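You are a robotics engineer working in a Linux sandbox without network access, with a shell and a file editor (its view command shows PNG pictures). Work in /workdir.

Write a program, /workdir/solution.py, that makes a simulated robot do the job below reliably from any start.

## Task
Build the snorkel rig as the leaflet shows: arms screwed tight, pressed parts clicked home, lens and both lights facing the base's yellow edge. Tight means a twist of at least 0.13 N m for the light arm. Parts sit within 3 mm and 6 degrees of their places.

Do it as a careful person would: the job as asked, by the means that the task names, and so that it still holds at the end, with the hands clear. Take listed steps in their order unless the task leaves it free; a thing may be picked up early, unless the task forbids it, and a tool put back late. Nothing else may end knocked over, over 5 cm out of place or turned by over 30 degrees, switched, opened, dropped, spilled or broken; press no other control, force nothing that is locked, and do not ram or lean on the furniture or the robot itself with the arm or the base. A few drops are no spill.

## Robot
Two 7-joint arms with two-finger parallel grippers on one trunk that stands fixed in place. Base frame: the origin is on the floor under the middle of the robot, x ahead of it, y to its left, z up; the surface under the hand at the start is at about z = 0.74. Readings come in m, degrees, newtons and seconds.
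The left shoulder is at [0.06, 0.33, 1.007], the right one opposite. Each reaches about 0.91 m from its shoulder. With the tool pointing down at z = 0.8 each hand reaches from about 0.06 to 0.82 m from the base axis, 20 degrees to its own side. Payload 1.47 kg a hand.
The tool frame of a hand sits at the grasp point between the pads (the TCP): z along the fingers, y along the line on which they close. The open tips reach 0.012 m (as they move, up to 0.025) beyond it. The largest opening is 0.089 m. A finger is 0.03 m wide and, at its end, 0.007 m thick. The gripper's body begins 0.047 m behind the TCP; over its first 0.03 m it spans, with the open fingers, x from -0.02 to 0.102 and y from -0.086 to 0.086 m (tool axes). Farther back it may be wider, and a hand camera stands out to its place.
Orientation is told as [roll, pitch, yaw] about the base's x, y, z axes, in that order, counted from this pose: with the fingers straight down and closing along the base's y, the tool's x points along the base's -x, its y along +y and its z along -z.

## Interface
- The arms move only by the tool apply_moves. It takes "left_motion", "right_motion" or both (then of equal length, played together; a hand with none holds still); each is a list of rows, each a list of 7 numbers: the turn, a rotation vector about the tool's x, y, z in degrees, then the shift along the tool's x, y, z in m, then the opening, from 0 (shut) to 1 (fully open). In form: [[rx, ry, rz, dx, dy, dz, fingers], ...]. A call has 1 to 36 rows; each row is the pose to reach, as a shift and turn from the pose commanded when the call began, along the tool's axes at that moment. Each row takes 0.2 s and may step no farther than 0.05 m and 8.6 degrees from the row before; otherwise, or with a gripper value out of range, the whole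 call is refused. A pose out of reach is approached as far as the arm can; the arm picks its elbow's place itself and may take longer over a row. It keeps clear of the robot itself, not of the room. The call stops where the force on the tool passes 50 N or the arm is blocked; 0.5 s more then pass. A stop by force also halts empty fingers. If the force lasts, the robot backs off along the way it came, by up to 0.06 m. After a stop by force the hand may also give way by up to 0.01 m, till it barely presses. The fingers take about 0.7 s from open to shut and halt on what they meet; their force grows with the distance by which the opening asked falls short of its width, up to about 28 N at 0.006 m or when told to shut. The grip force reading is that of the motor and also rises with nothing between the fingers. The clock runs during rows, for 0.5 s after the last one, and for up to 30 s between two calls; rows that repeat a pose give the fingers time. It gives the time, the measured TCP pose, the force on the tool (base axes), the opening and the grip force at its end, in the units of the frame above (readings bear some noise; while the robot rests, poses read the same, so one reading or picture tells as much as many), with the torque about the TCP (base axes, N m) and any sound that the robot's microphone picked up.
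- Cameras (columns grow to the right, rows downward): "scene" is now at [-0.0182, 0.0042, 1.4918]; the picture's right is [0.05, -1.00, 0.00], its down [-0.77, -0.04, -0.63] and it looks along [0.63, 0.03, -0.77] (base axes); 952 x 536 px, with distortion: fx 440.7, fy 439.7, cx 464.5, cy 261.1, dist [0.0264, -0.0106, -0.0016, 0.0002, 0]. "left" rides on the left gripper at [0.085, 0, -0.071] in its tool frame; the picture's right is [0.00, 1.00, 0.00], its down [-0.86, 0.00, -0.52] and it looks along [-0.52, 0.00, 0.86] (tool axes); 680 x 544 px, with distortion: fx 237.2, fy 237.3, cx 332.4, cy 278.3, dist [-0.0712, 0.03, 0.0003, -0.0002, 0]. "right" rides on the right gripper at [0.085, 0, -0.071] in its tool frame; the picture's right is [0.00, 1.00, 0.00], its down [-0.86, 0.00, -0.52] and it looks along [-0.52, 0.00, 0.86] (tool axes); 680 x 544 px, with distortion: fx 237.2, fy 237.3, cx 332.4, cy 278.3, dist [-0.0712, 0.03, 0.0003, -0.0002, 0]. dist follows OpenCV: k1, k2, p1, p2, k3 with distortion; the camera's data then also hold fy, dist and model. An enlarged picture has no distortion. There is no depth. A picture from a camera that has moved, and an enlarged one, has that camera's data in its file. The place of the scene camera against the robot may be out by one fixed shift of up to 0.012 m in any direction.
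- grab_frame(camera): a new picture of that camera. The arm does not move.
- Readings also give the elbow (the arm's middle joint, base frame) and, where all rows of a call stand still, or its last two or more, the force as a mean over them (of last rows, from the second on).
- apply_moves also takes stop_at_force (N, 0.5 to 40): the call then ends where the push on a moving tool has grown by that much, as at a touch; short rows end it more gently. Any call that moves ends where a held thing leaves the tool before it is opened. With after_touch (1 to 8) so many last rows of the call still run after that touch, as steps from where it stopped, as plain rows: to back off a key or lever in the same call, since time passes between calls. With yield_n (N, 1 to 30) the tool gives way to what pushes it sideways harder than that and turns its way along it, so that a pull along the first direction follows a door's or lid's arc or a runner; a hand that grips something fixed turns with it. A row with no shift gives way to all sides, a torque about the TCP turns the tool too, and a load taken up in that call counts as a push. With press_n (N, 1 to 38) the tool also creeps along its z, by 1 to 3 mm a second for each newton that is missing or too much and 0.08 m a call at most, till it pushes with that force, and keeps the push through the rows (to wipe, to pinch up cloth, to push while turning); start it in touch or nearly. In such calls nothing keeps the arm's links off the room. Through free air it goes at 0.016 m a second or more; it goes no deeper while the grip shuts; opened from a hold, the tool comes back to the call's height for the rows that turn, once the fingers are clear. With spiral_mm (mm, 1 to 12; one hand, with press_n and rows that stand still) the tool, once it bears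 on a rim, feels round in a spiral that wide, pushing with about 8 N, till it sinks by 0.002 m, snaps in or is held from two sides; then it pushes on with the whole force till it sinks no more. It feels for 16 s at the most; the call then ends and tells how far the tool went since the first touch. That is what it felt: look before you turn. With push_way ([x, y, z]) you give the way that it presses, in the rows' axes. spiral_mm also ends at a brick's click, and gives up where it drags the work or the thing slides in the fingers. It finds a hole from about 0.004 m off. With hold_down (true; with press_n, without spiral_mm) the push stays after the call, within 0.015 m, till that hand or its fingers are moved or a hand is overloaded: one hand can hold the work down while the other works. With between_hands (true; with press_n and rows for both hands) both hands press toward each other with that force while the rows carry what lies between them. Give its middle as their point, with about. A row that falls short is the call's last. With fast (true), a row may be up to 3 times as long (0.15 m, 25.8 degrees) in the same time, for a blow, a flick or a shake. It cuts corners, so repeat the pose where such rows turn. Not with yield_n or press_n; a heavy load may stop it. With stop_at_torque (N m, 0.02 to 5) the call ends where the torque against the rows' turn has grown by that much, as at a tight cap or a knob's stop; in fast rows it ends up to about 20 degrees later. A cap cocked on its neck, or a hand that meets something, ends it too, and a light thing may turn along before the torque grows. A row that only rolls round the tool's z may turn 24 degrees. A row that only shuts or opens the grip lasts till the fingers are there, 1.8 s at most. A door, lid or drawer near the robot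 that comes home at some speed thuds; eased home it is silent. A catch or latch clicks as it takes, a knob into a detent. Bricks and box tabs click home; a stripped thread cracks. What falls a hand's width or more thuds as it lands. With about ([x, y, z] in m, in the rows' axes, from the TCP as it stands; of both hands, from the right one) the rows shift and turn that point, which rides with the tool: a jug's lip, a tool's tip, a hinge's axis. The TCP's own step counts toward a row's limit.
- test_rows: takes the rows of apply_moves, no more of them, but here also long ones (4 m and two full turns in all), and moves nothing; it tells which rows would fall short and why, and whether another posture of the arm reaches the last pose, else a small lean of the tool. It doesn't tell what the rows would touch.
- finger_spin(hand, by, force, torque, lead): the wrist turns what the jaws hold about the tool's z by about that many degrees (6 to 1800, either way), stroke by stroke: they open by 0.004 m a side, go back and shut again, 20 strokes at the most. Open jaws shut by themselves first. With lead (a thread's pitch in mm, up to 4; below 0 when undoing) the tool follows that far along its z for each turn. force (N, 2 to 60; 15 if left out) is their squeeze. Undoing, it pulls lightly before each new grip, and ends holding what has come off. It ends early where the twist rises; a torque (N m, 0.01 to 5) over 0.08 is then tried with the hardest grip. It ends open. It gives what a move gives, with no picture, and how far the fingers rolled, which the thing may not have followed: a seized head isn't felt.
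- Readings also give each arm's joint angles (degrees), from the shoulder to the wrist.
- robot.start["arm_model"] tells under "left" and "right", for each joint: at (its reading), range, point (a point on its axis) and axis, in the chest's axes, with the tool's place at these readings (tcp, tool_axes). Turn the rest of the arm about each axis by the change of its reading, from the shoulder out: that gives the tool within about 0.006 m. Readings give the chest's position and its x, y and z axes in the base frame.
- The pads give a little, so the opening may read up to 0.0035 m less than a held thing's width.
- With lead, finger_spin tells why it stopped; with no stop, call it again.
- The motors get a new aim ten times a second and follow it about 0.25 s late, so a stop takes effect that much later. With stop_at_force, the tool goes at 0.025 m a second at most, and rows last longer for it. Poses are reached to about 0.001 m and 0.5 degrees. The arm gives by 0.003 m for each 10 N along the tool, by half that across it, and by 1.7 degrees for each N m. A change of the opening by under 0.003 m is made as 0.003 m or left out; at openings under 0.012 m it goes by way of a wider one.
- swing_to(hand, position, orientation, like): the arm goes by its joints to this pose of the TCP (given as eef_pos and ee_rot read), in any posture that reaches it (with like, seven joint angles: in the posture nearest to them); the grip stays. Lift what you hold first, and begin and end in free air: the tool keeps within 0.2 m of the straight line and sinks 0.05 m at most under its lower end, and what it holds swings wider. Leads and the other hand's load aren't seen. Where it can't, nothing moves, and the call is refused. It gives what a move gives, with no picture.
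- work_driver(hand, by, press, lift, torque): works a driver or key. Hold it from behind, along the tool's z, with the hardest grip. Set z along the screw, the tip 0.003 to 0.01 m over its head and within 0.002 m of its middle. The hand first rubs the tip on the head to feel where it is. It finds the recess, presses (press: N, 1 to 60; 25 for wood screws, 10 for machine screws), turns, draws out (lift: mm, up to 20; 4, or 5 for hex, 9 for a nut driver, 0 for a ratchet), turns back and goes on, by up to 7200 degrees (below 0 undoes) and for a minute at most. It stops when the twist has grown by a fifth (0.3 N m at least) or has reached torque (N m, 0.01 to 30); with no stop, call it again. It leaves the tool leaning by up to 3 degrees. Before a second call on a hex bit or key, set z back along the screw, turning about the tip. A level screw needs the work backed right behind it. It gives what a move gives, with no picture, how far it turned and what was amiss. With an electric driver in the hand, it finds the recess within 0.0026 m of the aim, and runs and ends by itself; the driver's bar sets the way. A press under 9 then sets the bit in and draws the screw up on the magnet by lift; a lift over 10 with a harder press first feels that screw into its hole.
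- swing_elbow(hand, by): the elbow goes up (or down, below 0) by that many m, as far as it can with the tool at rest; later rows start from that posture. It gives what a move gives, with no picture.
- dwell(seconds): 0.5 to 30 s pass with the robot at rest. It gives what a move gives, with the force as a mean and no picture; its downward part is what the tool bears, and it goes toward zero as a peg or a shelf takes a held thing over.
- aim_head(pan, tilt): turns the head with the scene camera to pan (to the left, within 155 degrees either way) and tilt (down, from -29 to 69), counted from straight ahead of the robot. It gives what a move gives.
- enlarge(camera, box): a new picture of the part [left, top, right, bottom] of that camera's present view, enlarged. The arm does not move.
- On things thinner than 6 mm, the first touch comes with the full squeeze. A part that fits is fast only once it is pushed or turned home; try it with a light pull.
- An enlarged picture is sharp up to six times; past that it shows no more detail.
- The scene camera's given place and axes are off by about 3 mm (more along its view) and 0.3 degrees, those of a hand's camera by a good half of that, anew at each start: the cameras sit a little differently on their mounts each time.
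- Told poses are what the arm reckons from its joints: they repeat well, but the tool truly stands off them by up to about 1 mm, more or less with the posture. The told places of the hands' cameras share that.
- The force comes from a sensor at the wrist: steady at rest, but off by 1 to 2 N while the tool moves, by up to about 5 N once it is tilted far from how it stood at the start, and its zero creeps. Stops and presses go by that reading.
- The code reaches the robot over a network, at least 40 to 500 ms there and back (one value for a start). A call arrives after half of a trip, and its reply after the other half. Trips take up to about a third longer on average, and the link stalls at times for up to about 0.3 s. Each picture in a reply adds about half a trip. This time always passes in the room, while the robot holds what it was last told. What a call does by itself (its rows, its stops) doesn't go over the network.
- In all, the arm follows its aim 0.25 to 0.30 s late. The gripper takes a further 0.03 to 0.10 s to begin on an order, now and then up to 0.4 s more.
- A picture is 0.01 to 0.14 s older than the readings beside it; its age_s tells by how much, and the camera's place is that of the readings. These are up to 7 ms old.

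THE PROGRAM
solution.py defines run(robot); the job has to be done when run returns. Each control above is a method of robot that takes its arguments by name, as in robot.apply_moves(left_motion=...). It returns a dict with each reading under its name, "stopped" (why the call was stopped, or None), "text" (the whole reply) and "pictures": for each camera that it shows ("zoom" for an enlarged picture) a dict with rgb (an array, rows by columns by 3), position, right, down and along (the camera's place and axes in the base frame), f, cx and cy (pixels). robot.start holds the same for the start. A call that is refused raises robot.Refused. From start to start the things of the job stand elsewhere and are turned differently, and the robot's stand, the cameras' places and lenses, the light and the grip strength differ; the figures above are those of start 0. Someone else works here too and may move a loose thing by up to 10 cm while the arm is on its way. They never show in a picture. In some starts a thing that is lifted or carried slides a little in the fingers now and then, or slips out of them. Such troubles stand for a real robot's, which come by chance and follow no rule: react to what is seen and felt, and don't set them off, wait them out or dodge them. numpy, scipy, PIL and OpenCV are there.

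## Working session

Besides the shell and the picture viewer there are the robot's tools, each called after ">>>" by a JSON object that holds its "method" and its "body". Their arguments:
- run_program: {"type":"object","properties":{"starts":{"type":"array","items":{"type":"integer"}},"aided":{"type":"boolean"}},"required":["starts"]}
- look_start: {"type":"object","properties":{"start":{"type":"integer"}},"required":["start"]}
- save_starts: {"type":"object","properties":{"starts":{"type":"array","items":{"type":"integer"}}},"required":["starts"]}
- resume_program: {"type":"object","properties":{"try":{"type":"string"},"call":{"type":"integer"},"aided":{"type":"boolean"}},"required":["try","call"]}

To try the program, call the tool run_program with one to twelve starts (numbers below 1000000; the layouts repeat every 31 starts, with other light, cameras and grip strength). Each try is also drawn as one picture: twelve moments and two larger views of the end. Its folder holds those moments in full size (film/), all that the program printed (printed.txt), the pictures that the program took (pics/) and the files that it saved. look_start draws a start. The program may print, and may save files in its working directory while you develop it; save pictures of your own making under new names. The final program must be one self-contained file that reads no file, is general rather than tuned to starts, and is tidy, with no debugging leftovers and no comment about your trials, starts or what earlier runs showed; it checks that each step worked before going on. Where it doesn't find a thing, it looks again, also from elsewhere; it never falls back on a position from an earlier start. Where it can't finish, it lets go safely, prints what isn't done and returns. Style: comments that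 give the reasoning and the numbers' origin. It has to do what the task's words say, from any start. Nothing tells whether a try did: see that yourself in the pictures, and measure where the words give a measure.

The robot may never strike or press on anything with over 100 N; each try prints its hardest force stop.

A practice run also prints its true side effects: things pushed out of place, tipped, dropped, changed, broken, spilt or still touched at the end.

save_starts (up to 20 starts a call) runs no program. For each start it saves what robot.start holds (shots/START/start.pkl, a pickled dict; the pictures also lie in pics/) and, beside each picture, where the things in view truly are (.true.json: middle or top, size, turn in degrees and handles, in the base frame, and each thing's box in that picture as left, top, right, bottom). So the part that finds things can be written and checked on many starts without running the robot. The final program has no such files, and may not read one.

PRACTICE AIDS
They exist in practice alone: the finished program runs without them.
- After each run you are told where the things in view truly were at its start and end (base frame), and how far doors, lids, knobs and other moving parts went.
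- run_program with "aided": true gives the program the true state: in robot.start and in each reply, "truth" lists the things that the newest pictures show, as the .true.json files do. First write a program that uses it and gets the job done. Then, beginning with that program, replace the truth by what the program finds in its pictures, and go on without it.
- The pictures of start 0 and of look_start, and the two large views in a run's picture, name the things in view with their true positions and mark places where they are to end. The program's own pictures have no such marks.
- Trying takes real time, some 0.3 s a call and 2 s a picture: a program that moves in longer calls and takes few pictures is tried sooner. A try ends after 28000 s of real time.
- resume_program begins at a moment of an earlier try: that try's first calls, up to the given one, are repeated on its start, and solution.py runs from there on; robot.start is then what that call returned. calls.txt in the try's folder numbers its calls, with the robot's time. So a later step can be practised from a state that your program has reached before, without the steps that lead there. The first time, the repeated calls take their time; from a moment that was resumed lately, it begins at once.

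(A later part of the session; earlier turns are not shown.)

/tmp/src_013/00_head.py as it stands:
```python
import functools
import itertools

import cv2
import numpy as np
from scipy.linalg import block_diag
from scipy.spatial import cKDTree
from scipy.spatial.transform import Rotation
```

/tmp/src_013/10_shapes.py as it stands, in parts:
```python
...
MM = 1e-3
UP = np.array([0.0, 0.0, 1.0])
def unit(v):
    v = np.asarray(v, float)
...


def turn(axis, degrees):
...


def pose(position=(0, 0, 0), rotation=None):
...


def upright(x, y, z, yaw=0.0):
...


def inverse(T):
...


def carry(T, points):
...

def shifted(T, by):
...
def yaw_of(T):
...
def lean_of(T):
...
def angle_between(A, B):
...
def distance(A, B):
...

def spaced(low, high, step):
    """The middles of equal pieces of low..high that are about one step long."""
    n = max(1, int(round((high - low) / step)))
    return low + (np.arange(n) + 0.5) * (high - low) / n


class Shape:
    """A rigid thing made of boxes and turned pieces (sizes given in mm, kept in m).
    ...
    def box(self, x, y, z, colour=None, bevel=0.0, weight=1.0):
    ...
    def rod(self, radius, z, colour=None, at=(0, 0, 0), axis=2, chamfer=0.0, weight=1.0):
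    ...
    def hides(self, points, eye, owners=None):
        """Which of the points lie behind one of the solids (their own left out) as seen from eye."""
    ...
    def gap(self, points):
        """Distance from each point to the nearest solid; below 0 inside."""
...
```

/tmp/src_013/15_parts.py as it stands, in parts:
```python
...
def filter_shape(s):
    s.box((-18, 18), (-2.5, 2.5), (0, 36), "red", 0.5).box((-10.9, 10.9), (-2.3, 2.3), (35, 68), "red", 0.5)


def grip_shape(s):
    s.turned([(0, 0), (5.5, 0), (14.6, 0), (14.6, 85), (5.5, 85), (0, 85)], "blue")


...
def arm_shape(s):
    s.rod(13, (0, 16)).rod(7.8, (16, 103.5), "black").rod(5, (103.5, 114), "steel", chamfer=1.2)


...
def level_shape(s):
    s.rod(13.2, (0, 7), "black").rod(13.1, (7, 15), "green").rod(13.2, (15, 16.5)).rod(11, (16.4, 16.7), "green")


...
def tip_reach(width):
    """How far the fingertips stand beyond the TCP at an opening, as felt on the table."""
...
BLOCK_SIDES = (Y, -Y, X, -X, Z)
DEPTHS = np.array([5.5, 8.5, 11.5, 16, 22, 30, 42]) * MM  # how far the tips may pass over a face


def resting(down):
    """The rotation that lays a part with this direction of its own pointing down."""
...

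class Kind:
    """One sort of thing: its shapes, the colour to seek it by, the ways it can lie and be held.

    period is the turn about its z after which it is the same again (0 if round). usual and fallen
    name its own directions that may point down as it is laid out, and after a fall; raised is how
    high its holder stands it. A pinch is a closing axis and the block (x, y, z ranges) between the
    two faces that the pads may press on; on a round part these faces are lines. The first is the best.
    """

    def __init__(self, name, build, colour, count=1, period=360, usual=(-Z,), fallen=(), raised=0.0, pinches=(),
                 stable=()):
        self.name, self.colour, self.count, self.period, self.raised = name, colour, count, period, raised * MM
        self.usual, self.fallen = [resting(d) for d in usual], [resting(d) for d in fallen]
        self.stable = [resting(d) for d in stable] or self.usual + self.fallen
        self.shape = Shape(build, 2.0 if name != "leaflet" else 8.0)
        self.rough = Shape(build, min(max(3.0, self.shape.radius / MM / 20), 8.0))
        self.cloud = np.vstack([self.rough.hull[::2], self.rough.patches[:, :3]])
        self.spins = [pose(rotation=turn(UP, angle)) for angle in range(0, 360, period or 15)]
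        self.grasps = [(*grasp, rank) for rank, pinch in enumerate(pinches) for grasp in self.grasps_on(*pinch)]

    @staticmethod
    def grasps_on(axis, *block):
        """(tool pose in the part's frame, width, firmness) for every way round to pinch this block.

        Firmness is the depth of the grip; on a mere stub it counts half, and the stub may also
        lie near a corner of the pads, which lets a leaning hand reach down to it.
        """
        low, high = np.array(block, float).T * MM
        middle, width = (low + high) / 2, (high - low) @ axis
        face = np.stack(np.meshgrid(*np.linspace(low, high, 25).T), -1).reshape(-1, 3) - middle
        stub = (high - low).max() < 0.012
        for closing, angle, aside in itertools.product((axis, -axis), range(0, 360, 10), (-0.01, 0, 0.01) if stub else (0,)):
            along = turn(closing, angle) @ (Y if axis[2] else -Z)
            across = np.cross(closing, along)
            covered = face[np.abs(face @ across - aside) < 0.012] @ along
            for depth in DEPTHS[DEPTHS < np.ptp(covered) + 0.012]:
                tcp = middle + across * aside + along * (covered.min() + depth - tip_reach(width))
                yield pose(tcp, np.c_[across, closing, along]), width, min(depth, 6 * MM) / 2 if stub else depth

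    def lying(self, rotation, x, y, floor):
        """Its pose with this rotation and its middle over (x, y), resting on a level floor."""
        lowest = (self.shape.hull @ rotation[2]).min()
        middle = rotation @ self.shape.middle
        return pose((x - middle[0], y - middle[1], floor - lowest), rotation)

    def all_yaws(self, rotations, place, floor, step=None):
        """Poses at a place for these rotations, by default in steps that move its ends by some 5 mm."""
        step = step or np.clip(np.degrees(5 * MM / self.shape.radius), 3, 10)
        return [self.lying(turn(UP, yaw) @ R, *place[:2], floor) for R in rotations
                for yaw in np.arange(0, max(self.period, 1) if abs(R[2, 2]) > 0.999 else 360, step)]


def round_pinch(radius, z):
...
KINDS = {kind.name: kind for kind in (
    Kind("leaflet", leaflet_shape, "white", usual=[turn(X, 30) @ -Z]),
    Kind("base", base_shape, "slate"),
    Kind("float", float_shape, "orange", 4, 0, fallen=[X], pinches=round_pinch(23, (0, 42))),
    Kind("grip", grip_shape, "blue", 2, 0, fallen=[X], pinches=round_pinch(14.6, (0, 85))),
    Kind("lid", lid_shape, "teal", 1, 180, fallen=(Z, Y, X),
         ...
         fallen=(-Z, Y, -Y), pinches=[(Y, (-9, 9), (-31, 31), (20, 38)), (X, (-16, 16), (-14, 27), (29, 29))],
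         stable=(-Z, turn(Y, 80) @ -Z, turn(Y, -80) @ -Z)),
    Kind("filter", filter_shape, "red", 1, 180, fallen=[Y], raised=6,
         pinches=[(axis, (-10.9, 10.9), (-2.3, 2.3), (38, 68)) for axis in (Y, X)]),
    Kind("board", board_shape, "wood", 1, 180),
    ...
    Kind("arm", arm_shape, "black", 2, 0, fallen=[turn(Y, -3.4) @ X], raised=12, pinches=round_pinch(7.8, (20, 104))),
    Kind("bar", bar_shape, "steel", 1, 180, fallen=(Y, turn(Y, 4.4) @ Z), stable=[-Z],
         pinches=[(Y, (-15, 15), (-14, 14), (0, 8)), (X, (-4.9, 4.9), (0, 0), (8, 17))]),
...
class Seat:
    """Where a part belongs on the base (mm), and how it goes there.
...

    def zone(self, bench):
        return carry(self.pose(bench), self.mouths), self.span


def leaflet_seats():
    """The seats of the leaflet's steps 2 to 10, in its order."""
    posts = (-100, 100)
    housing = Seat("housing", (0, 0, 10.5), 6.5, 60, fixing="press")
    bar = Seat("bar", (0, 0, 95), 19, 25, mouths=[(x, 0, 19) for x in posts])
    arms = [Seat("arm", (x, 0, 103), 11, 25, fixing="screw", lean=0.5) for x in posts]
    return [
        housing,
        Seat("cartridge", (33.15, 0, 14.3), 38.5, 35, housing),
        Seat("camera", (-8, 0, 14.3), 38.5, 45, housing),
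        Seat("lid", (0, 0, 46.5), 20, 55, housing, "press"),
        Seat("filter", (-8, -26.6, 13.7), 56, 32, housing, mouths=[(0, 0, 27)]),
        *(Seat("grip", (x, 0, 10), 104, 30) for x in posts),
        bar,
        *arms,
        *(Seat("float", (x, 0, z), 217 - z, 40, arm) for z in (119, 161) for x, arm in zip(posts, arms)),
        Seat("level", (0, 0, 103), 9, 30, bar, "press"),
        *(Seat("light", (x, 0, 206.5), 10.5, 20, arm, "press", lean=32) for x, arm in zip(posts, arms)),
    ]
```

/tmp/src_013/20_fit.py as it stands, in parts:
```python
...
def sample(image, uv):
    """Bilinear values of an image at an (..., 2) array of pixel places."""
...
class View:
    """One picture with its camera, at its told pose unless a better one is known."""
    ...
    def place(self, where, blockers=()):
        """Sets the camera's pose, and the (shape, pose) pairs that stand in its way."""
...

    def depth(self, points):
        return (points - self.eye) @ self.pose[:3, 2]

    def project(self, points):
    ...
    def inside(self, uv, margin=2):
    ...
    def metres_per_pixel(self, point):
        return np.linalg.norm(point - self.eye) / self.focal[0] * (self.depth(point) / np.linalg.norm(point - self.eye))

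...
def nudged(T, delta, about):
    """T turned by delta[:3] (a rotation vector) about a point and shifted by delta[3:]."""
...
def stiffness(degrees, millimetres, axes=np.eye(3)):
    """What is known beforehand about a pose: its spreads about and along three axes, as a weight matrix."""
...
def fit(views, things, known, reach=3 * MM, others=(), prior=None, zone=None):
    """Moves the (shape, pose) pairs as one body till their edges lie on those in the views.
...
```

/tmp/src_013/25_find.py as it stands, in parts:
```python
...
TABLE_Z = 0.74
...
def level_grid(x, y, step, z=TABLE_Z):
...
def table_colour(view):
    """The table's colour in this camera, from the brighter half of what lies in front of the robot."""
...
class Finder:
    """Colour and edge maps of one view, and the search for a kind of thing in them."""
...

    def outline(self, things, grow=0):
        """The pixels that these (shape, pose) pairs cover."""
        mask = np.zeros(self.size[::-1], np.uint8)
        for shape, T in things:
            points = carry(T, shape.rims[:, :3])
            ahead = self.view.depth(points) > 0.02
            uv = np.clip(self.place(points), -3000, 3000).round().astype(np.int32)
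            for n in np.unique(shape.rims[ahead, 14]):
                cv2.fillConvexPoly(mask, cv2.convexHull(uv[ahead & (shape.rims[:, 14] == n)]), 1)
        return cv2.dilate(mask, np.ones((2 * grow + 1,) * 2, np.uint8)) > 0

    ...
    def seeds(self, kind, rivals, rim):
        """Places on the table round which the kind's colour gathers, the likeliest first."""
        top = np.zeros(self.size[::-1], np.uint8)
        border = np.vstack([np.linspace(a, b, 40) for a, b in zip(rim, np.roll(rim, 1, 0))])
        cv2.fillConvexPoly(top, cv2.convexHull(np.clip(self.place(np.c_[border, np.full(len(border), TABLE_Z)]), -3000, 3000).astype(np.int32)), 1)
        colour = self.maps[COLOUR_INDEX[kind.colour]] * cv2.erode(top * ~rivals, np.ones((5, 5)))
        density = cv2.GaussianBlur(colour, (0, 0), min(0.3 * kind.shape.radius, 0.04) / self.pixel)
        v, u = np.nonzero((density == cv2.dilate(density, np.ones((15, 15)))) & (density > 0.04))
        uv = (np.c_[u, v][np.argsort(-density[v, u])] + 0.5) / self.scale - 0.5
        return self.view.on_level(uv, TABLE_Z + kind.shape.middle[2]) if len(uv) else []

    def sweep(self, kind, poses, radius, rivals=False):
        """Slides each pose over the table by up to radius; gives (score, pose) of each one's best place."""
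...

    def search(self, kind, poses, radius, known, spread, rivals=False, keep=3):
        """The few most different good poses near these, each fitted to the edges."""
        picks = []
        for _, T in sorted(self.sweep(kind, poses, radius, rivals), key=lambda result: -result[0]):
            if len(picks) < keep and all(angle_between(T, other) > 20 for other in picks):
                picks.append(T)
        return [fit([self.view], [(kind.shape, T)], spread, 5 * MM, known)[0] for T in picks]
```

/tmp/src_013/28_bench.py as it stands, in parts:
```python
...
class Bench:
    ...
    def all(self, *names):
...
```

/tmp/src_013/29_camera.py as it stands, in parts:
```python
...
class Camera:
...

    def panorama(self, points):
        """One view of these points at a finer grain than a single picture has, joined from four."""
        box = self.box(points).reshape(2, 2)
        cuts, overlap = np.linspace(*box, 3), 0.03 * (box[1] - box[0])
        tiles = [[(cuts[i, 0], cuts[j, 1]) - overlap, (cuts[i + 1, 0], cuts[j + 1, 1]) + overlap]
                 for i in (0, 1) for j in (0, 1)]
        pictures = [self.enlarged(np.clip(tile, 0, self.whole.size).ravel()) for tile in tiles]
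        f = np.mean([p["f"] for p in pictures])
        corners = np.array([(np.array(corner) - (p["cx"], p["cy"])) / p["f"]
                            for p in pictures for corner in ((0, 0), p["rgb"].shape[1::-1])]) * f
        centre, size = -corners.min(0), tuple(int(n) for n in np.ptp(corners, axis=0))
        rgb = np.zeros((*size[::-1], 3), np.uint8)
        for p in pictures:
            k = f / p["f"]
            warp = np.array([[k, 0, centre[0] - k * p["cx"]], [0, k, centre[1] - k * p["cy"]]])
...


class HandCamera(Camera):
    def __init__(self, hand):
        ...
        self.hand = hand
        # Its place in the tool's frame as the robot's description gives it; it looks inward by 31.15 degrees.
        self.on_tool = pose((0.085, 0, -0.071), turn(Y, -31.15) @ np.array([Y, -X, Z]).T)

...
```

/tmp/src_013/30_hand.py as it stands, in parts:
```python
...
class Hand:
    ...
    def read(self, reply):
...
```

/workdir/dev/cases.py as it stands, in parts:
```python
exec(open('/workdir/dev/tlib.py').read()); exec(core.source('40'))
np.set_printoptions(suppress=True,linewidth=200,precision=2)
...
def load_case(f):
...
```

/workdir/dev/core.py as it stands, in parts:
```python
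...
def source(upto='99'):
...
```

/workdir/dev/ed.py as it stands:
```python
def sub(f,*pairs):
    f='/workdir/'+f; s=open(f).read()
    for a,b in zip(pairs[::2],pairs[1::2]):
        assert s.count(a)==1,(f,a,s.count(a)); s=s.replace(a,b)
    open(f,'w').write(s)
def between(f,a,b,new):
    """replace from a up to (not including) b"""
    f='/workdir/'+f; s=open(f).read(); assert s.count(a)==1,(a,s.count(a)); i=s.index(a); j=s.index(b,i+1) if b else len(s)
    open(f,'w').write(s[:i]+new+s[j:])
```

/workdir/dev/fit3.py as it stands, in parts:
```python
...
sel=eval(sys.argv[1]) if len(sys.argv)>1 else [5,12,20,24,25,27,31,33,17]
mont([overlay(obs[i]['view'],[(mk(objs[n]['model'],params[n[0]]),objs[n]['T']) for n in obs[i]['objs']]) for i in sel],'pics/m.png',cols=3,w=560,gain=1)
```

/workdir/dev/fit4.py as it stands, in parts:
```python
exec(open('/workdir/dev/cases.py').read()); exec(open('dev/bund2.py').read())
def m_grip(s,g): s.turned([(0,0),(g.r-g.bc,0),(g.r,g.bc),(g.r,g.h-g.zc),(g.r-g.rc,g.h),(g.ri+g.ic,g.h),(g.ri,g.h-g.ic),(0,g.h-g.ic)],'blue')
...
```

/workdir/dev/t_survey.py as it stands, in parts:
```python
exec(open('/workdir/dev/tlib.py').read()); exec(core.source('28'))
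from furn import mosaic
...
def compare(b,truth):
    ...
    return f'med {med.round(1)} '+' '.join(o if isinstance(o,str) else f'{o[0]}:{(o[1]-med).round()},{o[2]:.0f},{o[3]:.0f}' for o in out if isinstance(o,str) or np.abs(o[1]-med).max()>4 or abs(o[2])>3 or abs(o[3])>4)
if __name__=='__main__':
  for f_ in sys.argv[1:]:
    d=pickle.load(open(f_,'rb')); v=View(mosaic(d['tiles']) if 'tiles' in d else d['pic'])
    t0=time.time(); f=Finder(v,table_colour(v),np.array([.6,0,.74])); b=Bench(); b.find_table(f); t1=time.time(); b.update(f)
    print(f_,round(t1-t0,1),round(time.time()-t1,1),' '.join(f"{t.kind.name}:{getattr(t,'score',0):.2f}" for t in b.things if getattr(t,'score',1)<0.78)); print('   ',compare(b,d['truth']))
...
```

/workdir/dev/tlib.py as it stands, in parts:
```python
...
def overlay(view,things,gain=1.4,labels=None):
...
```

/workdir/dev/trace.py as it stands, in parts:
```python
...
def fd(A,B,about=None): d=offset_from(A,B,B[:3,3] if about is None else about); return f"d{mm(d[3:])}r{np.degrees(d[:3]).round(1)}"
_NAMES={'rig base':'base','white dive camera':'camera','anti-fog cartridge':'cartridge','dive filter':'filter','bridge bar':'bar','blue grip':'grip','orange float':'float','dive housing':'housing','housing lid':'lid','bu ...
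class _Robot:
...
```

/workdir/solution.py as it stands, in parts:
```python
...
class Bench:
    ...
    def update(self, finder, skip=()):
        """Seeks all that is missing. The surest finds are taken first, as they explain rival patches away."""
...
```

```bash
cd /workdir; cat > /tmp/e1.py <<'EOF'
exec(open('/workdir/dev/ed.py').read())
open('src/00_head.py','w').write('''import contextlib
import copy
import functools
import itertools
import re

import cv2
import numpy as np
from scipy.spatial import cKDTree
from scipy.spatial.transform import Rotation
''')
sub('src/10_shapes.py','''def spaced(low, high, step):''','''def first(items):
    return items[0]


def spaced(low, high, step):''')
f='src/15_parts.py'
sub(f,
'''    s.box((-18, 18), (-2.5, 2.5), (0, 36), "red", 0.5).box((-10.9, 10.9), (-2.3, 2.3), (35, 68), "red", 0.5)''',
'''    s.box((-17.5, 17.5), (-2.55, 2.55), (0, 35.3), "red", 0.5).box((-10.5, 10.5), (-2.45, 2.45), (34.5, 68), "red", 0.5)''',
'''[(0, 0), (5.5, 0), (14.6, 0), (14.6, 85), (5.5, 85), (0, 85)], "blue")''',
'''[(0, 0), (13.6, 0), (15, 1.4), (15, 84.6), (5.4, 84.6), (0, 84.6)], "blue")''',
'''s.rod(13, (0, 16)).rod(7.8, (16, 103.5), "black").rod(5, (103.5, 114), "steel", chamfer=1.2)''',
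'''s.rod(13, (0, 15.5)).rod(7.87, (15.5, 103.1), "black").rod(5, (103.1, 114.2), "steel", chamfer=1.2)''',
'''s.rod(13.2, (0, 7), "black").rod(13.1, (7, 15), "green").rod(13.2, (15, 16.5)).rod(11, (16.4, 16.7), "green")''',
'''s.rod(13.2, (0, 6.6), "black").rod(13.1, (6.6, 15), "green").rod(13.2, (15, 16.35)).rod(11, (16.3, 16.5), "green")''',
'''DEPTHS = np.array([5.5, 8.5, 11.5, 16, 22, 30, 42]) * MM  # how far the tips may pass over a face
''','''DEPTHS = np.array([5.5, 8.5, 11.5, 16, 22, 30, 42]) * MM  # how far the tips may pass over a face
HAND_EYE = np.array([0.085, 0, -0.071])  # a hand's camera in its tool frame, by the robot's description
''')
between(f,'class Kind:','    def lying(self','''class Kind:
    """One sort of thing: its shapes, the colour to seek it by, the ways it can lie and be held.

    period is the turn about its z after which it is the same again (0 if round). usual and fallen
    name its own directions that may point down as it is laid out, and after a fall; it is put down
    only in a stable way. raised is how high its holder stands it; an askew kind seldom lies level;
    a soft one is squeezed flat by the jaws; and from the blind direction its turn can't be told.
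    A pinch is a closing axis and the block (x, y, z ranges) between the two faces that the pads
    may press on; on a round part these faces are lines. The first pinch is the best.
    """

    def __init__(self, name, build, colour, count=1, period=360, usual=(-Z,), fallen=(), stable=(), pinches=(),
                 raised=0.0, askew=False, soft=False, blind=(0, 0, 0)):
        self.name, self.colour, self.count, self.period = name, colour, count, period
        self.raised, self.askew, self.soft = raised * MM, askew, soft
        self.usual, self.fallen = [resting(d) for d in usual], [resting(d) for d in fallen]
        self.stable = [resting(d) for d in stable] or self.usual + self.fallen
        self.tumbled = [resting(turn(UP, round_about) @ turn(Y, over) @ -Z) for over in range(22, 180, 22)
                        for round_about in spaced(0, period, 25 / np.sin(np.radians(over)))]
        self.shape = Shape(build, 2.0 if name != "leaflet" else 8.0)
        self.rough = Shape(build, min(max(3.0, self.shape.radius / MM / 20), 8.0))
        self.cloud = np.vstack([self.rough.hull[::2], self.rough.patches[:, :3]])
        self.spins = [pose(rotation=turn(UP, angle)) for angle in range(0, 360, period or 15)]
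        self.grasps = [(T, width, firmness, rank + 3 * (unit(carry(T, HAND_EYE) - self.shape.middle) @ blind > 0.85))
                       for rank, pinch in enumerate(pinches) for T, width, firmness in self.grasps_on(*pinch)]

    @staticmethod
    def grasps_on(axis, *block):
        """(tool pose in the part's frame, width, firmness) for every way round to pinch this block.

        Firmness is the depth of the grip. On a mere stub it counts half, and the stub may also
        lie near a corner of the pads, which lets a leaning hand reach down to it. A plate that
        lies flat is taken by its edges with those corners, which end 1.4 mm over the table.
        """
        low, high = np.array(block, float).T * MM
        middle, size = (low + high) / 2, high - low
        face = np.stack(np.meshgrid(*np.linspace(low, high, 25).T), -1).reshape(-1, 3) - middle
        width, stub, plate = size @ axis, size.max() < 0.012, axis[1] == 0 and 0 < size[1] < 6 * MM
        for closing, angle in itertools.product((axis, -axis), range(0, 360, 10)):
            along = turn(closing, angle) @ (Y if axis[2] else -Z)
            across = np.cross(closing, along)
            axes, tips = np.c_[across, closing, along], along * tip_reach(width)
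            for aside in (-0.01, 0, 0.01) if stub else (0,):
                covered = face[np.abs(face @ across - aside) < 0.012] @ along
                for depth in DEPTHS[DEPTHS < np.ptp(covered) + 0.012]:
                    tcp = middle + across * aside + along * (covered.min() + depth) - tips
                    yield pose(tcp, axes), width, min(depth, 6 * MM) / 2 if stub else depth
            if plate and abs(along[1]) > 0.5:
                down = Y * np.sign(along[1])
                corner = 0.015 * across * np.sign(round(across @ down, 3))
                yield pose(middle + down * (size[1] / 2 - 1.4 * MM) - corner - tips, axes), width, 3 * MM

    def nearest_spin(self, T, other):
        """Of the poses that leave the thing as it is at T, the one that is turned least from another."""
        return min((T @ spin for spin in self.spins), key=lambda P: angle_between(P, other))

''')
sub(f,
'''    Kind("grip", grip_shape, "blue", 2, 0, fallen=[X], pinches=round_pinch(14.6, (0, 85))),''',
'''    Kind("grip", grip_shape, "blue", 2, 0, fallen=[X], pinches=round_pinch(14.9, (0, 84.6)), soft=True),''',
'''         stable=(-Z, turn(Y, 80) @ -Z, turn(Y, -80) @ -Z)),''',
'''         stable=(-Z, turn(Y, 80) @ -Z, turn(Y, -80) @ -Z), askew=True, blind=Z),''',
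'''pinches=[(axis, (-10.9, 10.9), (-2.3, 2.3), (38, 68)) for axis in (Y, X)]),''',
'''pinches=[(axis, (-10.6, 10.6), (-2.45, 2.45), (38, 68)) for axis in (Y, X)]),''',
'''turn(Y, 4.4) @ Z), stable=[-Z],''','''turn(Y, 4.4) @ Z), stable=[-Z], askew=True,''')
between(f,'''    def zone(self, bench):''',None,'''    def zone(self, bench):
        return carry(self.pose(bench), self.mouths), self.span

    def rise(self, bench, T):
        """How far over this seat a part at T is, if it is in line with it by the job's 3 mm and 6 degrees."""
        home = self.kind.nearest_spin(self.pose(bench), T)
        shift = (T - home)[:3, 3]
        turned = angle_between(home, T) if self.kind.period else lean_of(T)
        return shift[2] if np.hypot(*shift[:2]) < 3 * MM and turned < 6 else np.inf


def leaflet_seats():
    """The seats of the leaflet's steps 2 to 10, in its order."""
    posts = (-100, 100)
    housing = Seat("housing", (0, 0, 11), 6, 60, fixing="press")
    bar = Seat("bar", (0, 0, 95.5), 18.5, 25, mouths=[(x, 0, 18.5) for x in posts])
    arms = [Seat("arm", (x, 0, 104), 10, 25, fixing="screw", lean=0.5) for x in posts]
    return [
        housing,
        Seat("cartridge", (33.15, 0, 14.8), 38.5, 35, housing),
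        Seat("camera", (-8, 0, 14.8), 38.5, 45, housing),
        Seat("lid", (0, 0, 47.2), 20, 55, housing, "press"),
        Seat("filter", (-8, -26.6, 14.4), 56, 32, housing, mouths=[(0, 0, 27)]),
        *(Seat("grip", (x, 0, 11), 103, 30) for x in posts),
        bar,
        *arms,
        *(Seat("float", (x, 0, z), 218 - z, 40, arm) for z in (120, 162) for x, arm in zip(posts, arms)),
        Seat("level", (0, 0, 104), 8.5, 30, bar, "press"),
        *(Seat("light", (x, 0, 207.5), 10.7, 20, arm, "press", lean=32) for x, arm in zip(posts, arms)),
    ]
''')
sub('src/20_fit.py','''    def depth(self, points):''','''    def narrowed(self, share):
        """This view for a thing that is squeezed to a share of its width from left and right."""
        view = copy.copy(self)
        view.focal = self.focal * (share, 1)
        return view

    def depth(self, points):''',
'''np.linalg.norm(point - self.eye) / self.focal[0] * (self.depth(point) / np.linalg.norm(point - self.eye))''','''self.depth(point) / self.focal[1]''')
between('src/25_find.py','    def search(self, kind',None,'''    def search(self, kind, poses, radius, rivals):
        """The three best poses near these that differ by 20 degrees or more."""
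        picks = []
        for _, T in sorted(self.sweep(kind, poses, radius, rivals), key=first, reverse=True):
            if len(picks) < 3 and all(angle_between(T, other) > 20 for other in picks):
                picks.append(T)
        return picks
''')
sub('src/25_find.py','''        cv2.fillConvexPoly(top, cv2.convexHull(np.clip(self.place(np.c_[border, np.full(len(border), TABLE_Z)]), -3000, 3000).astype(np.int32)), 1)
''','''        border = np.clip(self.place(np.c_[border, np.full(len(border), TABLE_Z)]), -3000, 3000)
        cv2.fillConvexPoly(top, cv2.convexHull(border.astype(np.int32)), 1)
''')
EOF
python3 /tmp/e1.py; grep -n "def seeds" -A12 src/25_find.py
```

```text
79:    def seeds(self, kind, rivals, rim):
80-        """Places on the table round which the kind's colour gathers, the likeliest first."""
81-        top = np.zeros(self.size[::-1], np.uint8)
82-        border = np.vstack([np.linspace(a, b, 40) for a, b in zip(rim, np.roll(rim, 1, 0))])
83-        border = np.clip(self.place(np.c_[border, np.full(len(border), TABLE_Z)]), -3000, 3000)
84-        cv2.fillConvexPoly(top, cv2.convexHull(border.astype(np.int32)), 1)
85-        colour = self.maps[COLOUR_INDEX[kind.colour]] * cv2.erode(top * ~rivals, np.ones((5, 5)))
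86-        density = cv2.GaussianBlur(colour, (0, 0), min(0.3 * kind.shape.radius, 0.04) / self.pixel)
87-        v, u = np.nonzero((density == cv2.dilate(density, np.ones((15, 15)))) & (density > 0.04))
88-        uv = (np.c_[u, v][np.argsort(-density[v, u])] + 0.5) / self.scale - 0.5
89-        return self.view.on_level(uv, TABLE_Z + kind.shape.middle[2]) if len(uv) else []
90-
91-    def sweep(self, kind, poses, radius, rivals=False):
```

```bash
cd /workdir; cat > src/28_bench.py <<'EOF'
# ----------------------------------------------------------------------------------------------
# What is known of the table and the things on it
# ----------------------------------------------------------------------------------------------

FOUND, SURE = 0.5, 0.65  # scores: a wrong thing or pose stays under the first, a right one mostly passes the second
FURNITURE = ("leaflet", "board", "stand", "rest")
ON_TABLE, ASKEW = stiffness((0.3, 0.3, 5), (6, 6, 0.3)), stiffness(8, (6, 6, 0.3))
CLOSE_FLAT, CLOSE_ASKEW = stiffness((0.3, 0.3, 5), (6, 6, 0.5)), stiffness(8, 7)

# Rounds of a search: the score that counts, how many of the usual, fallen and tumbled ways of lying
# are tried, at how many patches of the thing's colour, and how far round each (in the thing's radii).
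FROM_AFAR = ((0.7, 1, 5, 0.6), (0.6, 1, 5, 0.6), (0.6, 2, 5, 0.6), (FOUND, 2, 5, 0.6), (FOUND, 1, 5, 1.0))
FROM_NEAR = ((0.75, 2, 3, 0.9), (FOUND, 3, 2, 0.9))


class Thing:
    """A thing of the kit: loose at a pose, mounted at a seat (a pose on the base), or neither:
    then it is in a hand or not found."""

    def __init__(self, kind, base=None):
        self.kind, self.base = kind, base
        self.loose = self.seat = None
        self.views = []  # from the hands' cameras, since it came to lie where it is
        self.last = None  # where it was when it was lost sight of

    @property
    def pose(self):
        if self.seat is None:
            return self.loose
        return None if self.base.pose is None else self.base.pose @ self.seat

    @property
    def body(self):
        return self.kind.shape, self.pose

    @property
    def middle(self):
        return carry(self.pose, self.kind.shape.middle)

    def lay(self, T, views=()):
        self.loose, self.views = T, list(views)


class Bench:
    def __init__(self):
        self.base = Thing(KINDS["base"])
        self.things = [self.base] + [Thing(kind, self.base) for kind in KINDS.values() if kind.name != "base"
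                                     for _ in range(kind.count)]
        self.rim = None
        self.covered = np.zeros((0, 3))  # points of the table that the head doesn't see bare
        self.mistaken = []  # (kind, place) of finds that a close look didn't bear out

    def all(self, *names):
        return [thing for thing in self.things if thing.kind.name in names]

    def placed(self, *without):
        return [thing for thing in self.things if thing.pose is not None and thing not in without]

    def missing(self):
        return [thing for thing in self.things
                if thing.loose is None and thing.seat is None and thing.kind.name not in FURNITURE]

    def bodies(self, *without):
        return [thing.body for thing in self.placed(*without)]

    def riders(self, thing, T):
        """The mounted parts that come along if this thing is at T: none but for the base."""
        return [(other.kind.shape, T @ other.seat) for other in self.things
                if other.seat is not None and thing is self.base]

    def inland(self, points):
        """How far inside the table's rim each point lies."""
        return np.array([cv2.pointPolygonTest(self.rim, (float(p[0]), float(p[1])), True) for p in points])

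    def floor_of(self, thing, T):
        """The height of the table, base or holder on which a thing at T stands upright; None if it doesn't."""
        floor = TABLE_Z
        for name, height in (("stand", 6), ("board", 12), ("base", 10)):
            holder, = self.all(name)
            if holder is not thing and holder.pose is not None:
                if holder.kind.shape.gap(carry(inverse(holder.pose), [[*T[:2, 3], TABLE_Z + 5 * MM]])) < 0:
                    floor = TABLE_Z + height * MM
        return floor if not thing.kind.askew and lean_of(T) < 3 and abs(T[2, 3] - floor) < 3 * MM else None

    def cloud(self, *without):
        """Points on all that a hand could hit, the wall behind the table included."""
        ends = self.rim[np.argsort(self.rim[:, 0])[2:]]
        wall = [(*xy, z) for xy in np.linspace(*ends, 40) for z in np.arange(TABLE_Z, 1.3, 0.04)]
        return np.vstack([wall, *(carry(thing.pose, thing.kind.cloud) for thing in self.placed(*without))])

    def free_spots(self, *without, count=6):
        """Places with room to put a part down, seen to be bare, near the robot where both hands get at them."""
        spots = level_grid((0.3, 0.62), (-0.5, 0.5), 0.02).reshape(-1, 3)
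        room = np.minimum(cKDTree(self.cloud(*without)[:, :2]).query(spots[:, :2])[0], self.inland(spots))
        unsure = cKDTree(self.covered).query(spots)[0] < 0.05
        merit = np.minimum(room, 0.11) - 0.15 * np.hypot(spots[:, 0] - 0.4, 0.5 * spots[:, 1]) - 0.1 * unsure
        merit[room < 0.05] = -np.inf
        picks = []
        while len(picks) < count and np.isfinite(merit.max()):
            picks.append(spots[merit.argmax()])
            merit[np.linalg.norm(spots - picks[-1], axis=1) < 0.1] = -np.inf
        return picks

    def find_table(self, finder):
        """Takes the table's rim, and the leaflet from the wide patch of table that it hides."""
        grid = level_grid((0.1, 1.25), (-0.85, 0.85), 5 * MM)
        bare = finder.bare(grid)

        def largest(mask, rows, columns):
            mask = cv2.morphologyEx(mask.astype(np.uint8), cv2.MORPH_OPEN, np.ones((rows, columns), np.uint8))
            _, labels, stats, _ = cv2.connectedComponentsWithStats(mask, connectivity=4)
            return labels == 1 + stats[1:, 4].argmax() if len(stats) > 1 else mask > 0
        self.rim = cv2.boxPoints(cv2.minAreaRect(grid[largest(bare, 5, 5)][:, :2].astype(np.float32)))
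        within = (self.inland(grid.reshape(-1, 3)) > 0.02).reshape(bare.shape)
        patch = grid[largest(within & ~bare, 13, 61)]
        if len(patch):
            leaflet, = self.all("leaflet")
            kind, foot = leaflet.kind, patch[patch[:, 0] < patch[:, 0].min() + 0.05]
            poses = [kind.lying(turn(UP, yaw) @ kind.usual[0], foot[:, 0].min() + 0.08, foot[:, 1].mean(), TABLE_Z)
                     for yaw in range(-110, -69)]
            leaflet.lay(max(finder.sweep(kind, poses, 0.04), key=first)[1])

    def review(self, finder):
        """Notes where the table is bare; gives the loose things that the view no longer shows at their places."""
        grid = level_grid((0.24, 0.7), (-0.58, 0.58), 5 * MM)
        self.covered = grid[cv2.dilate(finder.bare(grid).astype(np.uint8), np.ones((2, 2))) == 0]

        def gone(thing):
            others = self.bodies(thing)
            T, _ = fit([finder.view], [thing.body], stiffness(1, 3), 3 * MM, others)
            score, in_sight = finder.score(thing.kind, T, others)
            return in_sight > 0.3 and (score < 0.45 or distance(T, thing.pose) > 0.008)
        return [thing for thing in self.placed(*self.all("leaflet")) if thing.seat is None and gone(thing)]

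    def settled(self, kind, T, eye):
        """T slid along the line of sight till the thing rests on the table, the base or a wooden holder."""
        if kind.name in FURNITURE or kind.name == "base" or kind.raised and lean_of(T) < 20:
            return T
        way = eye - carry(T, kind.shape.middle)
        way /= way[2]
        T = shifted(T, way * (TABLE_Z - carry(T, kind.rough.hull)[:, 2].min()))
        holders = [thing.body for thing in self.all("board", "stand", "rest", "base") if thing.pose is not None]
        for _ in range(16):
            if all(shape.gap(carry(inverse(P) @ T, kind.rough.hull)).min() > -1.5 * MM for shape, P in holders):
                break
            T = shifted(T, way * MM)
        return T

    def clashes(self, kind, T):
        """Whether the kind at this pose would sit deep inside something else that is known, or be known already."""
        points, middle = carry(T, kind.rough.patches[:, :3]), carry(T, kind.shape.middle)
        return any(np.linalg.norm(thing.middle - middle) < 0.02 if thing.kind is kind else thing.kind.colour != "wood"
                   and (thing.kind.shape.gap(carry(inverse(thing.pose), points)) < 0).mean() > 0.04
                   for thing in self.placed())

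    def seek(self, finder, things, rounds):
        """Seeks these things anew. The surest finds are taken first, as they explain rival patches away.

        What isn't found stays where it was believed to be: an obstacle, and a place to look at closely.
        """
        believed, tried, eye = [(thing.loose, thing.views) for thing in things], {}, finder.view.eye
        for thing in things:
            thing.lay(None)
        for (least, ways, seeds, width), thing in itertools.product(rounds, things):
            if thing.loose is not None:
                continue
            kind, known, best = thing.kind, self.bodies(), (least, None)
            rivals = finder.rivals(kind, known)
            wrong = [place for other, place in self.mistaken if other is kind and rounds is FROM_AFAR]
            for way, place in itertools.product(range(ways), finder.seeds(kind, rivals, self.rim)[:seeds]):
                key = (kind.name, way, width, *np.round(place[:2] / 0.01))
                if key not in tried:
                    rotations = (kind.usual, kind.fallen, kind.tumbled)[way]
                    poses = kind.all_yaws(rotations, place, TABLE_Z + kind.raised * (way == 0), 15 * (way == 2))
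                    spread = ASKEW if way or kind.askew else ON_TABLE
                    tried[key] = [fit([finder.view], [(kind.shape, self.settled(kind, T, eye))], spread, 5 * MM, known)[0]
                                  for T in finder.search(kind, poses, max(0.02, width * kind.shape.radius), rivals)]
                for T in tried[key]:
                    rating = finder.rating(kind, T, known + self.riders(thing, T))
                    fresh = all(np.linalg.norm(carry(T, kind.shape.middle) - place) > 0.015 for place in wrong)
                    if rating > best[0] and fresh and not self.clashes(kind, T):
                        best = (rating, T)
                if best[0] > 0.8:
                    break
            thing.lay(best[1])
        for thing, (T, views) in zip(things, believed):
            if thing.loose is None:
                thing.lay(T, views)
            else:
                thing.lay(self.settled(thing.kind, thing.loose, eye))

    def pin_down(self, finder, thing, radius):
        """Takes a loose thing's exact pose from a close view, about radius from where it was; gives its score."""
        kind, before, others, view = thing.kind, thing.pose, self.bodies(thing), finder.view

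        def fitted(T, views):
            floor = self.floor_of(thing, T)
            prior, spread = (T, CLOSE_ASKEW) if floor is None else (upright(*T[:2, 3], floor, yaw_of(T)), CLOSE_FLAT)
            T, _ = fit(views, [(kind.shape, T)], spread, 5 * MM, others, prior)
            return finder.rating(kind, T, others), T, views

        def climbed(starts, views):
            """Edges pull only from a few mm away, so what may lie askew is also tried tipped to each side."""
            best = max((fitted(T, views) for T in starts), key=first)
            tip = np.clip(6 * MM / kind.shape.radius, 0.06, 0.2)
            for _ in range(3 if best[0] < SURE or self.floor_of(thing, best[1]) is None else 0):
                about = carry(best[1], kind.shape.middle)
                tipped = max((fitted(nudged(best[1], np.r_[way * tip, 0, 0, 0], about), views)
                              for way in (X, -X, Y, -Y)), key=first)
                if tipped[0] < best[0] + (0.01 if self.floor_of(thing, best[1]) is None else 0.08):
                    break
                best = tipped
            return best

        def nearby():
            poses = kind.all_yaws([before[:3, :3], *(kind.usual if kind.askew else [])], thing.middle,
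                                  carry(before, kind.shape.hull)[:, 2].min())
            return [before, *finder.search(kind, poses, radius, finder.rivals(kind, others))]

        def otherwise():
            self.seek(finder, [thing], FROM_NEAR)
            return [thing.pose]

        # Earlier views tell what one alone can't, but count only as long as the thing hasn't moved.
        best = climbed([before], [view, *thing.views[:2]]) if thing.views else (-1, before, [])
        for starts in (nearby, otherwise):
            if best[0] < SURE:
                found = climbed(starts(), [view])
                best = found if found[0] > best[0] + 0.08 else best
        thing.lay(kind.nearest_spin(best[1], before), best[2])
        return best[0]
EOF
python3 - <<'EOF'
exec(open('/workdir/dev/ed.py').read())
sub('src/25_find.py','''    def outline(self, things, grow=0):''','''    def bare(self, points):
        """Which of these points of the table are seen as such."""
        return (sample(self.table, self.place(points)) > 0.5) & self.view.inside(self.view.project(points))

    def outline(self, things):''',
'''        return cv2.dilate(mask, np.ones((2 * grow + 1,) * 2, np.uint8)) > 0''','''        return mask > 0''')
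sub('src/29_camera.py','''        # Its place in the tool's frame as the robot's description gives it; it looks inward by 31.15 degrees.
        self.on_tool = pose((0.085, 0, -0.071), turn''','''        # By the robot's description it looks inward by 31.15 degrees.
        self.on_tool = pose(HAND_EYE, turn''',
'''    def panorama(self, points):''','''    def finder(self, view, centre):
        """The maps of a close view. Their grain of 1.2 mm is about the width of the parts' finest walls."""
        return Finder(view, self.table_rgb, centre, 1.2 * MM)

    def panorama(self, points):''')
sub('dev/t_survey.py','b.update(f)',"b.seek(f,b.missing() and [t for t in b.things if t.pose is None],FROM_AFAR); [setattr(t,'score',f.rating(t.kind,t.pose,b.bodies(t)) if t.pose is not None else 0) for t in b.things if t.kind.name!='leaflet']")
EOF
ls runs/*/survey.pkl shots | head -40; ls runs/013_start0/cases | head -60
```

```text
runs/007_start0/survey.pkl
runs/007_start15/survey.pkl
runs/007_start3/survey.pkl
runs/007_start4/survey.pkl
runs/007_start7/survey.pkl
runs/007_start9/survey.pkl
runs/009_start1/survey.pkl
runs/009_start4/survey.pkl
runs/010_start1/survey.pkl
runs/010_start4/survey.pkl

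shots:
0
1
10
11
12
13
14
15
16
17
18
19
2
3
31
32
33
34
35
36
37
38
4
5
6
7
8
9
001_survey.pkl
002_in_base.pkl
003_in_housing.pkl
004_in_housing.pkl
005_hold_housing.pkl
007_sight_housing.pkl
008_ver_housing.pkl
009_in_cartridge.pkl
010_in_cartridge.pkl
011_hold_cartridge.pkl
013_sight_cartridge.pkl
014_ver_cartridge.pkl
015_in_camera.pkl
016_in_camera.pkl
017_hold_camera.pkl
019_sight_camera.pkl
020_ver_camera.pkl
021_in_lid.pkl
022_in_lid.pkl
023_hold_lid.pkl
025_sight_lid.pkl
026_ver_lid.pkl
027_in_filter.pkl
028_in_filter.pkl
029_hold_filter.pkl
031_sight_filter.pkl
032_hold_filter.pkl
034_sight_filter.pkl
035_ver_filter.pkl
036_in_grip.pkl
037_in_grip.pkl
038_hold_grip.pkl
040_sight_grip.pkl
041_hold_grip.pkl
043_sight_grip.pkl
044_hold_grip.pkl
046_sight_grip.pkl
047_hold_grip.pkl
049_sight_grip.pkl
050_hold_grip.pkl
052_sight_grip.pkl
053_hold_grip.pkl
055_sight_grip.pkl
056_hold_grip.pkl
058_sight_grip.pkl
059_hold_grip.pkl
060_survey.pkl
061_in_grip.pkl
062_in_grip.pkl
063_hold_grip.pkl
065_sight_grip.pkl
066_hold_grip.pkl
068_sight_grip.pkl
069_hold_grip.pkl
071_sight_grip.pkl
072_hold_grip.pkl
074_sight_grip.pkl
075_hold_grip.pkl
077_sight_grip.pkl
078_ver_grip.pkl
```

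```bash
cd /workdir; cat > dev/t_seek.py <<'EOF'
exec(open('/workdir/dev/cases.py').read().replace("source('40')","source('28')"))
exec(open('/workdir/dev/t_survey.py').read().split("ims=[]")[1].split("if __name__")[0])
for f_ in sys.argv[1:]:
    c=load_case(f_); v=c['views'][0]; C=np.array([.6,0,.74]); rgb=table_colour(v)
    t0=time.time(); f=Finder(v,rgb,C); b=Bench(); b.find_table(f); b.seek(f,[t for t in b.things if t.pose is None],FROM_AFAR); t1=time.time()
    sc={t:f.rating(t.kind,t.pose,b.bodies(t)) if t.pose is not None else 0 for t in b.things if t.kind.name!='leaflet'}
    print(f_,round(t1-t0,1),' '.join(f"{t.kind.name}:{s:.2f}" for t,s in sc.items() if s<.75)); print('   ',compare(b,c['truth']))
    k=952/v.size[0]; P=v.pose
    h=View(dict(rgb=cv2.resize(v.rgb,None,fx=k,fy=k,interpolation=cv2.INTER_AREA),position=P[:3,3],right=P[:3,0],down=P[:3,1],along=P[:3,2],f=v.focal[0]*k,cx=(v.centre[0]+.5)*k-.5,cy=(v.centre[1]+.5)*k-.5))
    t0=time.time(); f=Finder(h,rgb,C); d=b.review(f)
    print('    half',round(k,2),round(time.time()-t0,1),'doubtful',[t.kind.name for t in d],' '.join(f"{t.kind.name}:{f.score(t.kind,t.pose,b.bodies(t))[0]:.2f}" for t in b.placed() if t.kind.name!='leaflet' and f.score(t.kind,t.pose,b.bodies(t))[0]<.62),len(b.covered),np.round(b.free_spots(),2)[:,:2].tolist())
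EOF
python3 dev/t_seek.py runs/013_start{0,1,2}/cases/001_survey.pkl > /tmp/a.txt 2>&1 & python3 dev/t_seek.py runs/013_start{4,5,6}/cases/001_survey.pkl > /tmp/b.txt 2>&1; wait; cat /tmp/a.txt /tmp/b.txt
```

```text
runs/013_start0/cases/001_survey.pkl 45.0 bar:0.00 camera:0.69 housing:0.62
    med [ 9.9 -4.   0. ] MISSING bridge bar housing:[387.  12.  10.],78,96 arm:[0. 5. 0.],0,0
    half 0.53 0.8 doubtful []  3004 [[0.38, -0.04], [0.4, -0.14], [0.36, 0.2], [0.34, 0.06], [0.38, -0.24], [0.4, 0.3]]
runs/013_start1/cases/001_survey.pkl 25.0 base:0.73 filter:0.68 rest:0.00 camera:0.73 housing:0.67
    med [6.7 4.4 0. ] filter:[ 1. -3. -0.],-30,0 bar:[ 7. -3. -9.],-4,-4 float:[ 4.  4. -0.],0,0 arm:[2. 6. 0.],0,0 light:[ 1.  7. -1.],0,2
    half 0.53 0.8 doubtful []  3434 [[0.3, 0.0], [0.36, 0.2], [0.3, 0.1], [0.34, 0.3], [0.3, -0.26], [0.32, -0.36]]
runs/013_start2/cases/001_survey.pkl 17.2 base:0.74 rest:0.00 camera:0.62 housing:0.61
    med [-5.  -6.8  0. ] bar:[ 13.  -0. -12.],0,4 float:[-4.  1.  0.],0,0 housing:[-5. -1. -0.],-0,0 light:[-5.  2.  2.],0,3
    half 0.53 0.8 doubtful []  3453 [[0.38, 0.08], [0.32, 0.0], [0.4, -0.32], [0.48, -0.38], [0.34, -0.4], [0.4, 0.44]]
runs/013_start4/cases/001_survey.pkl 25.1 base:0.74 light:0.70 camera:0.71 housing:0.65
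    med [-6.6 -1.2  0. ] light:[-8.  2.  1.],0,-3
    half 0.53 1.0 doubtful []  3729 [[0.38, 0.04], [0.38, 0.14], [0.3, -0.02], [0.32, 0.22], [0.3, 0.42], [0.36, -0.46]]
runs/013_start5/cases/001_survey.pkl 13.0 camera:0.69 housing:0.62
    med [  8.8 -10.    0. ] lid:[ 1. -4. -0.],-0,0
    half 0.53 0.9 doubtful []  3275 [[0.34, 0.26], [0.34, 0.36], [0.3, 0.16], [0.34, -0.44], [0.4, 0.44], [0.6, 0.4]]
runs/013_start6/cases/001_survey.pkl 17.0 rest:0.00 housing:0.70
    med [ 5.6 -6.   0. ] bar:[ 8.  2. -9.],2,5
    half 0.53 0.8 doubtful []  3263 [[0.36, -0.24], [0.46, -0.26], [0.34, 0.28], [0.3, -0.04], [0.3, -0.32], [0.34, 0.38]]
```

```bash
cd /workdir; cat > /tmp/d.py <<'EOF'
exec(open('/workdir/dev/cases.py').read().replace("source('40')","source('28')"))
c=load_case('runs/013_start0/cases/001_survey.pkl'); v=c['views'][0]; C=np.array([.6,0,.74]); rgb=table_colour(v)
f=Finder(v,rgb,C); b=c['bench']
_r=Finder.rating
def r(s,kind,T,known):
    x=_r(s,kind,T,known)
    if x>.4: print(kind.name,carry(T,kind.shape.middle),round(yaw_of(T)),round(lean_of(T)),round(x,2))
    return x
Finder.rating=r
th=b.all('housing','bar')
for t in th: t.loose=None
b.seek(f,th,((0.9,2,5,.6),(0.5,2,5,.6)))
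print([(t['name'],t['centre'],t['tilt']) for t in c['truth'] if t['name'] in('bridge bar','dive housing')])
a=overlay(v,b.bodies()); Image.fromarray(a).crop((450,50,1350,600)).resize((1500,917)).save('pics/m.png')
EOF
python3 /tmp/d.py | awk '!s[$0]++'
```

```text
housing [ 0.46 -0.22  0.76] 91 0 0.58
housing [ 0.45 -0.22  0.76] -89 0 0.43
bar [0.85 0.03 0.75] 89 1 0.43
bar [ 0.85 -0.11  0.75] 88 15 0.46
bar [ 0.84 -0.11  0.75] 82 173 0.4
bar [ 0.85 -0.11  0.75] -89 100 0.53
housing [0.86 0.13 0.76] 90 0 0.5
housing [0.85 0.15 0.76] 114 0 0.45
housing [0.86 0.06 0.76] 90 0 0.47
housing [0.85 0.06 0.76] 64 0 0.4
housing [0.86 0.05 0.76] 102 0 0.48
housing [ 0.97 -0.22  0.76] 169 0 0.45
housing [ 0.46 -0.22  0.76] -89 180 0.52
housing [ 0.45 -0.22  0.77] 90 89 0.54
housing [ 0.45 -0.22  0.77] -91 78 0.58
housing [0.85 0.15 0.77] -81 89 0.52
housing [0.87 0.14 0.77] 4 90 0.51
housing [0.85 0.15 0.77] 99 90 0.46
housing [0.86 0.04 0.77] 0 91 0.5
housing [0.85 0.06 0.77] -86 88 0.45
housing [0.86 0.04 0.77] 180 89 0.48
housing [ 0.97 -0.22  0.78] -106 96 0.49
housing [ 0.96 -0.22  0.77] 170 96 0.59
housing [ 0.97 -0.22  0.78] 71 84 0.47
[('bridge bar', [0.748, 0.084, 0.762], 18), ('dive housing', [0.454, -0.212, 0.761], 0)]
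```

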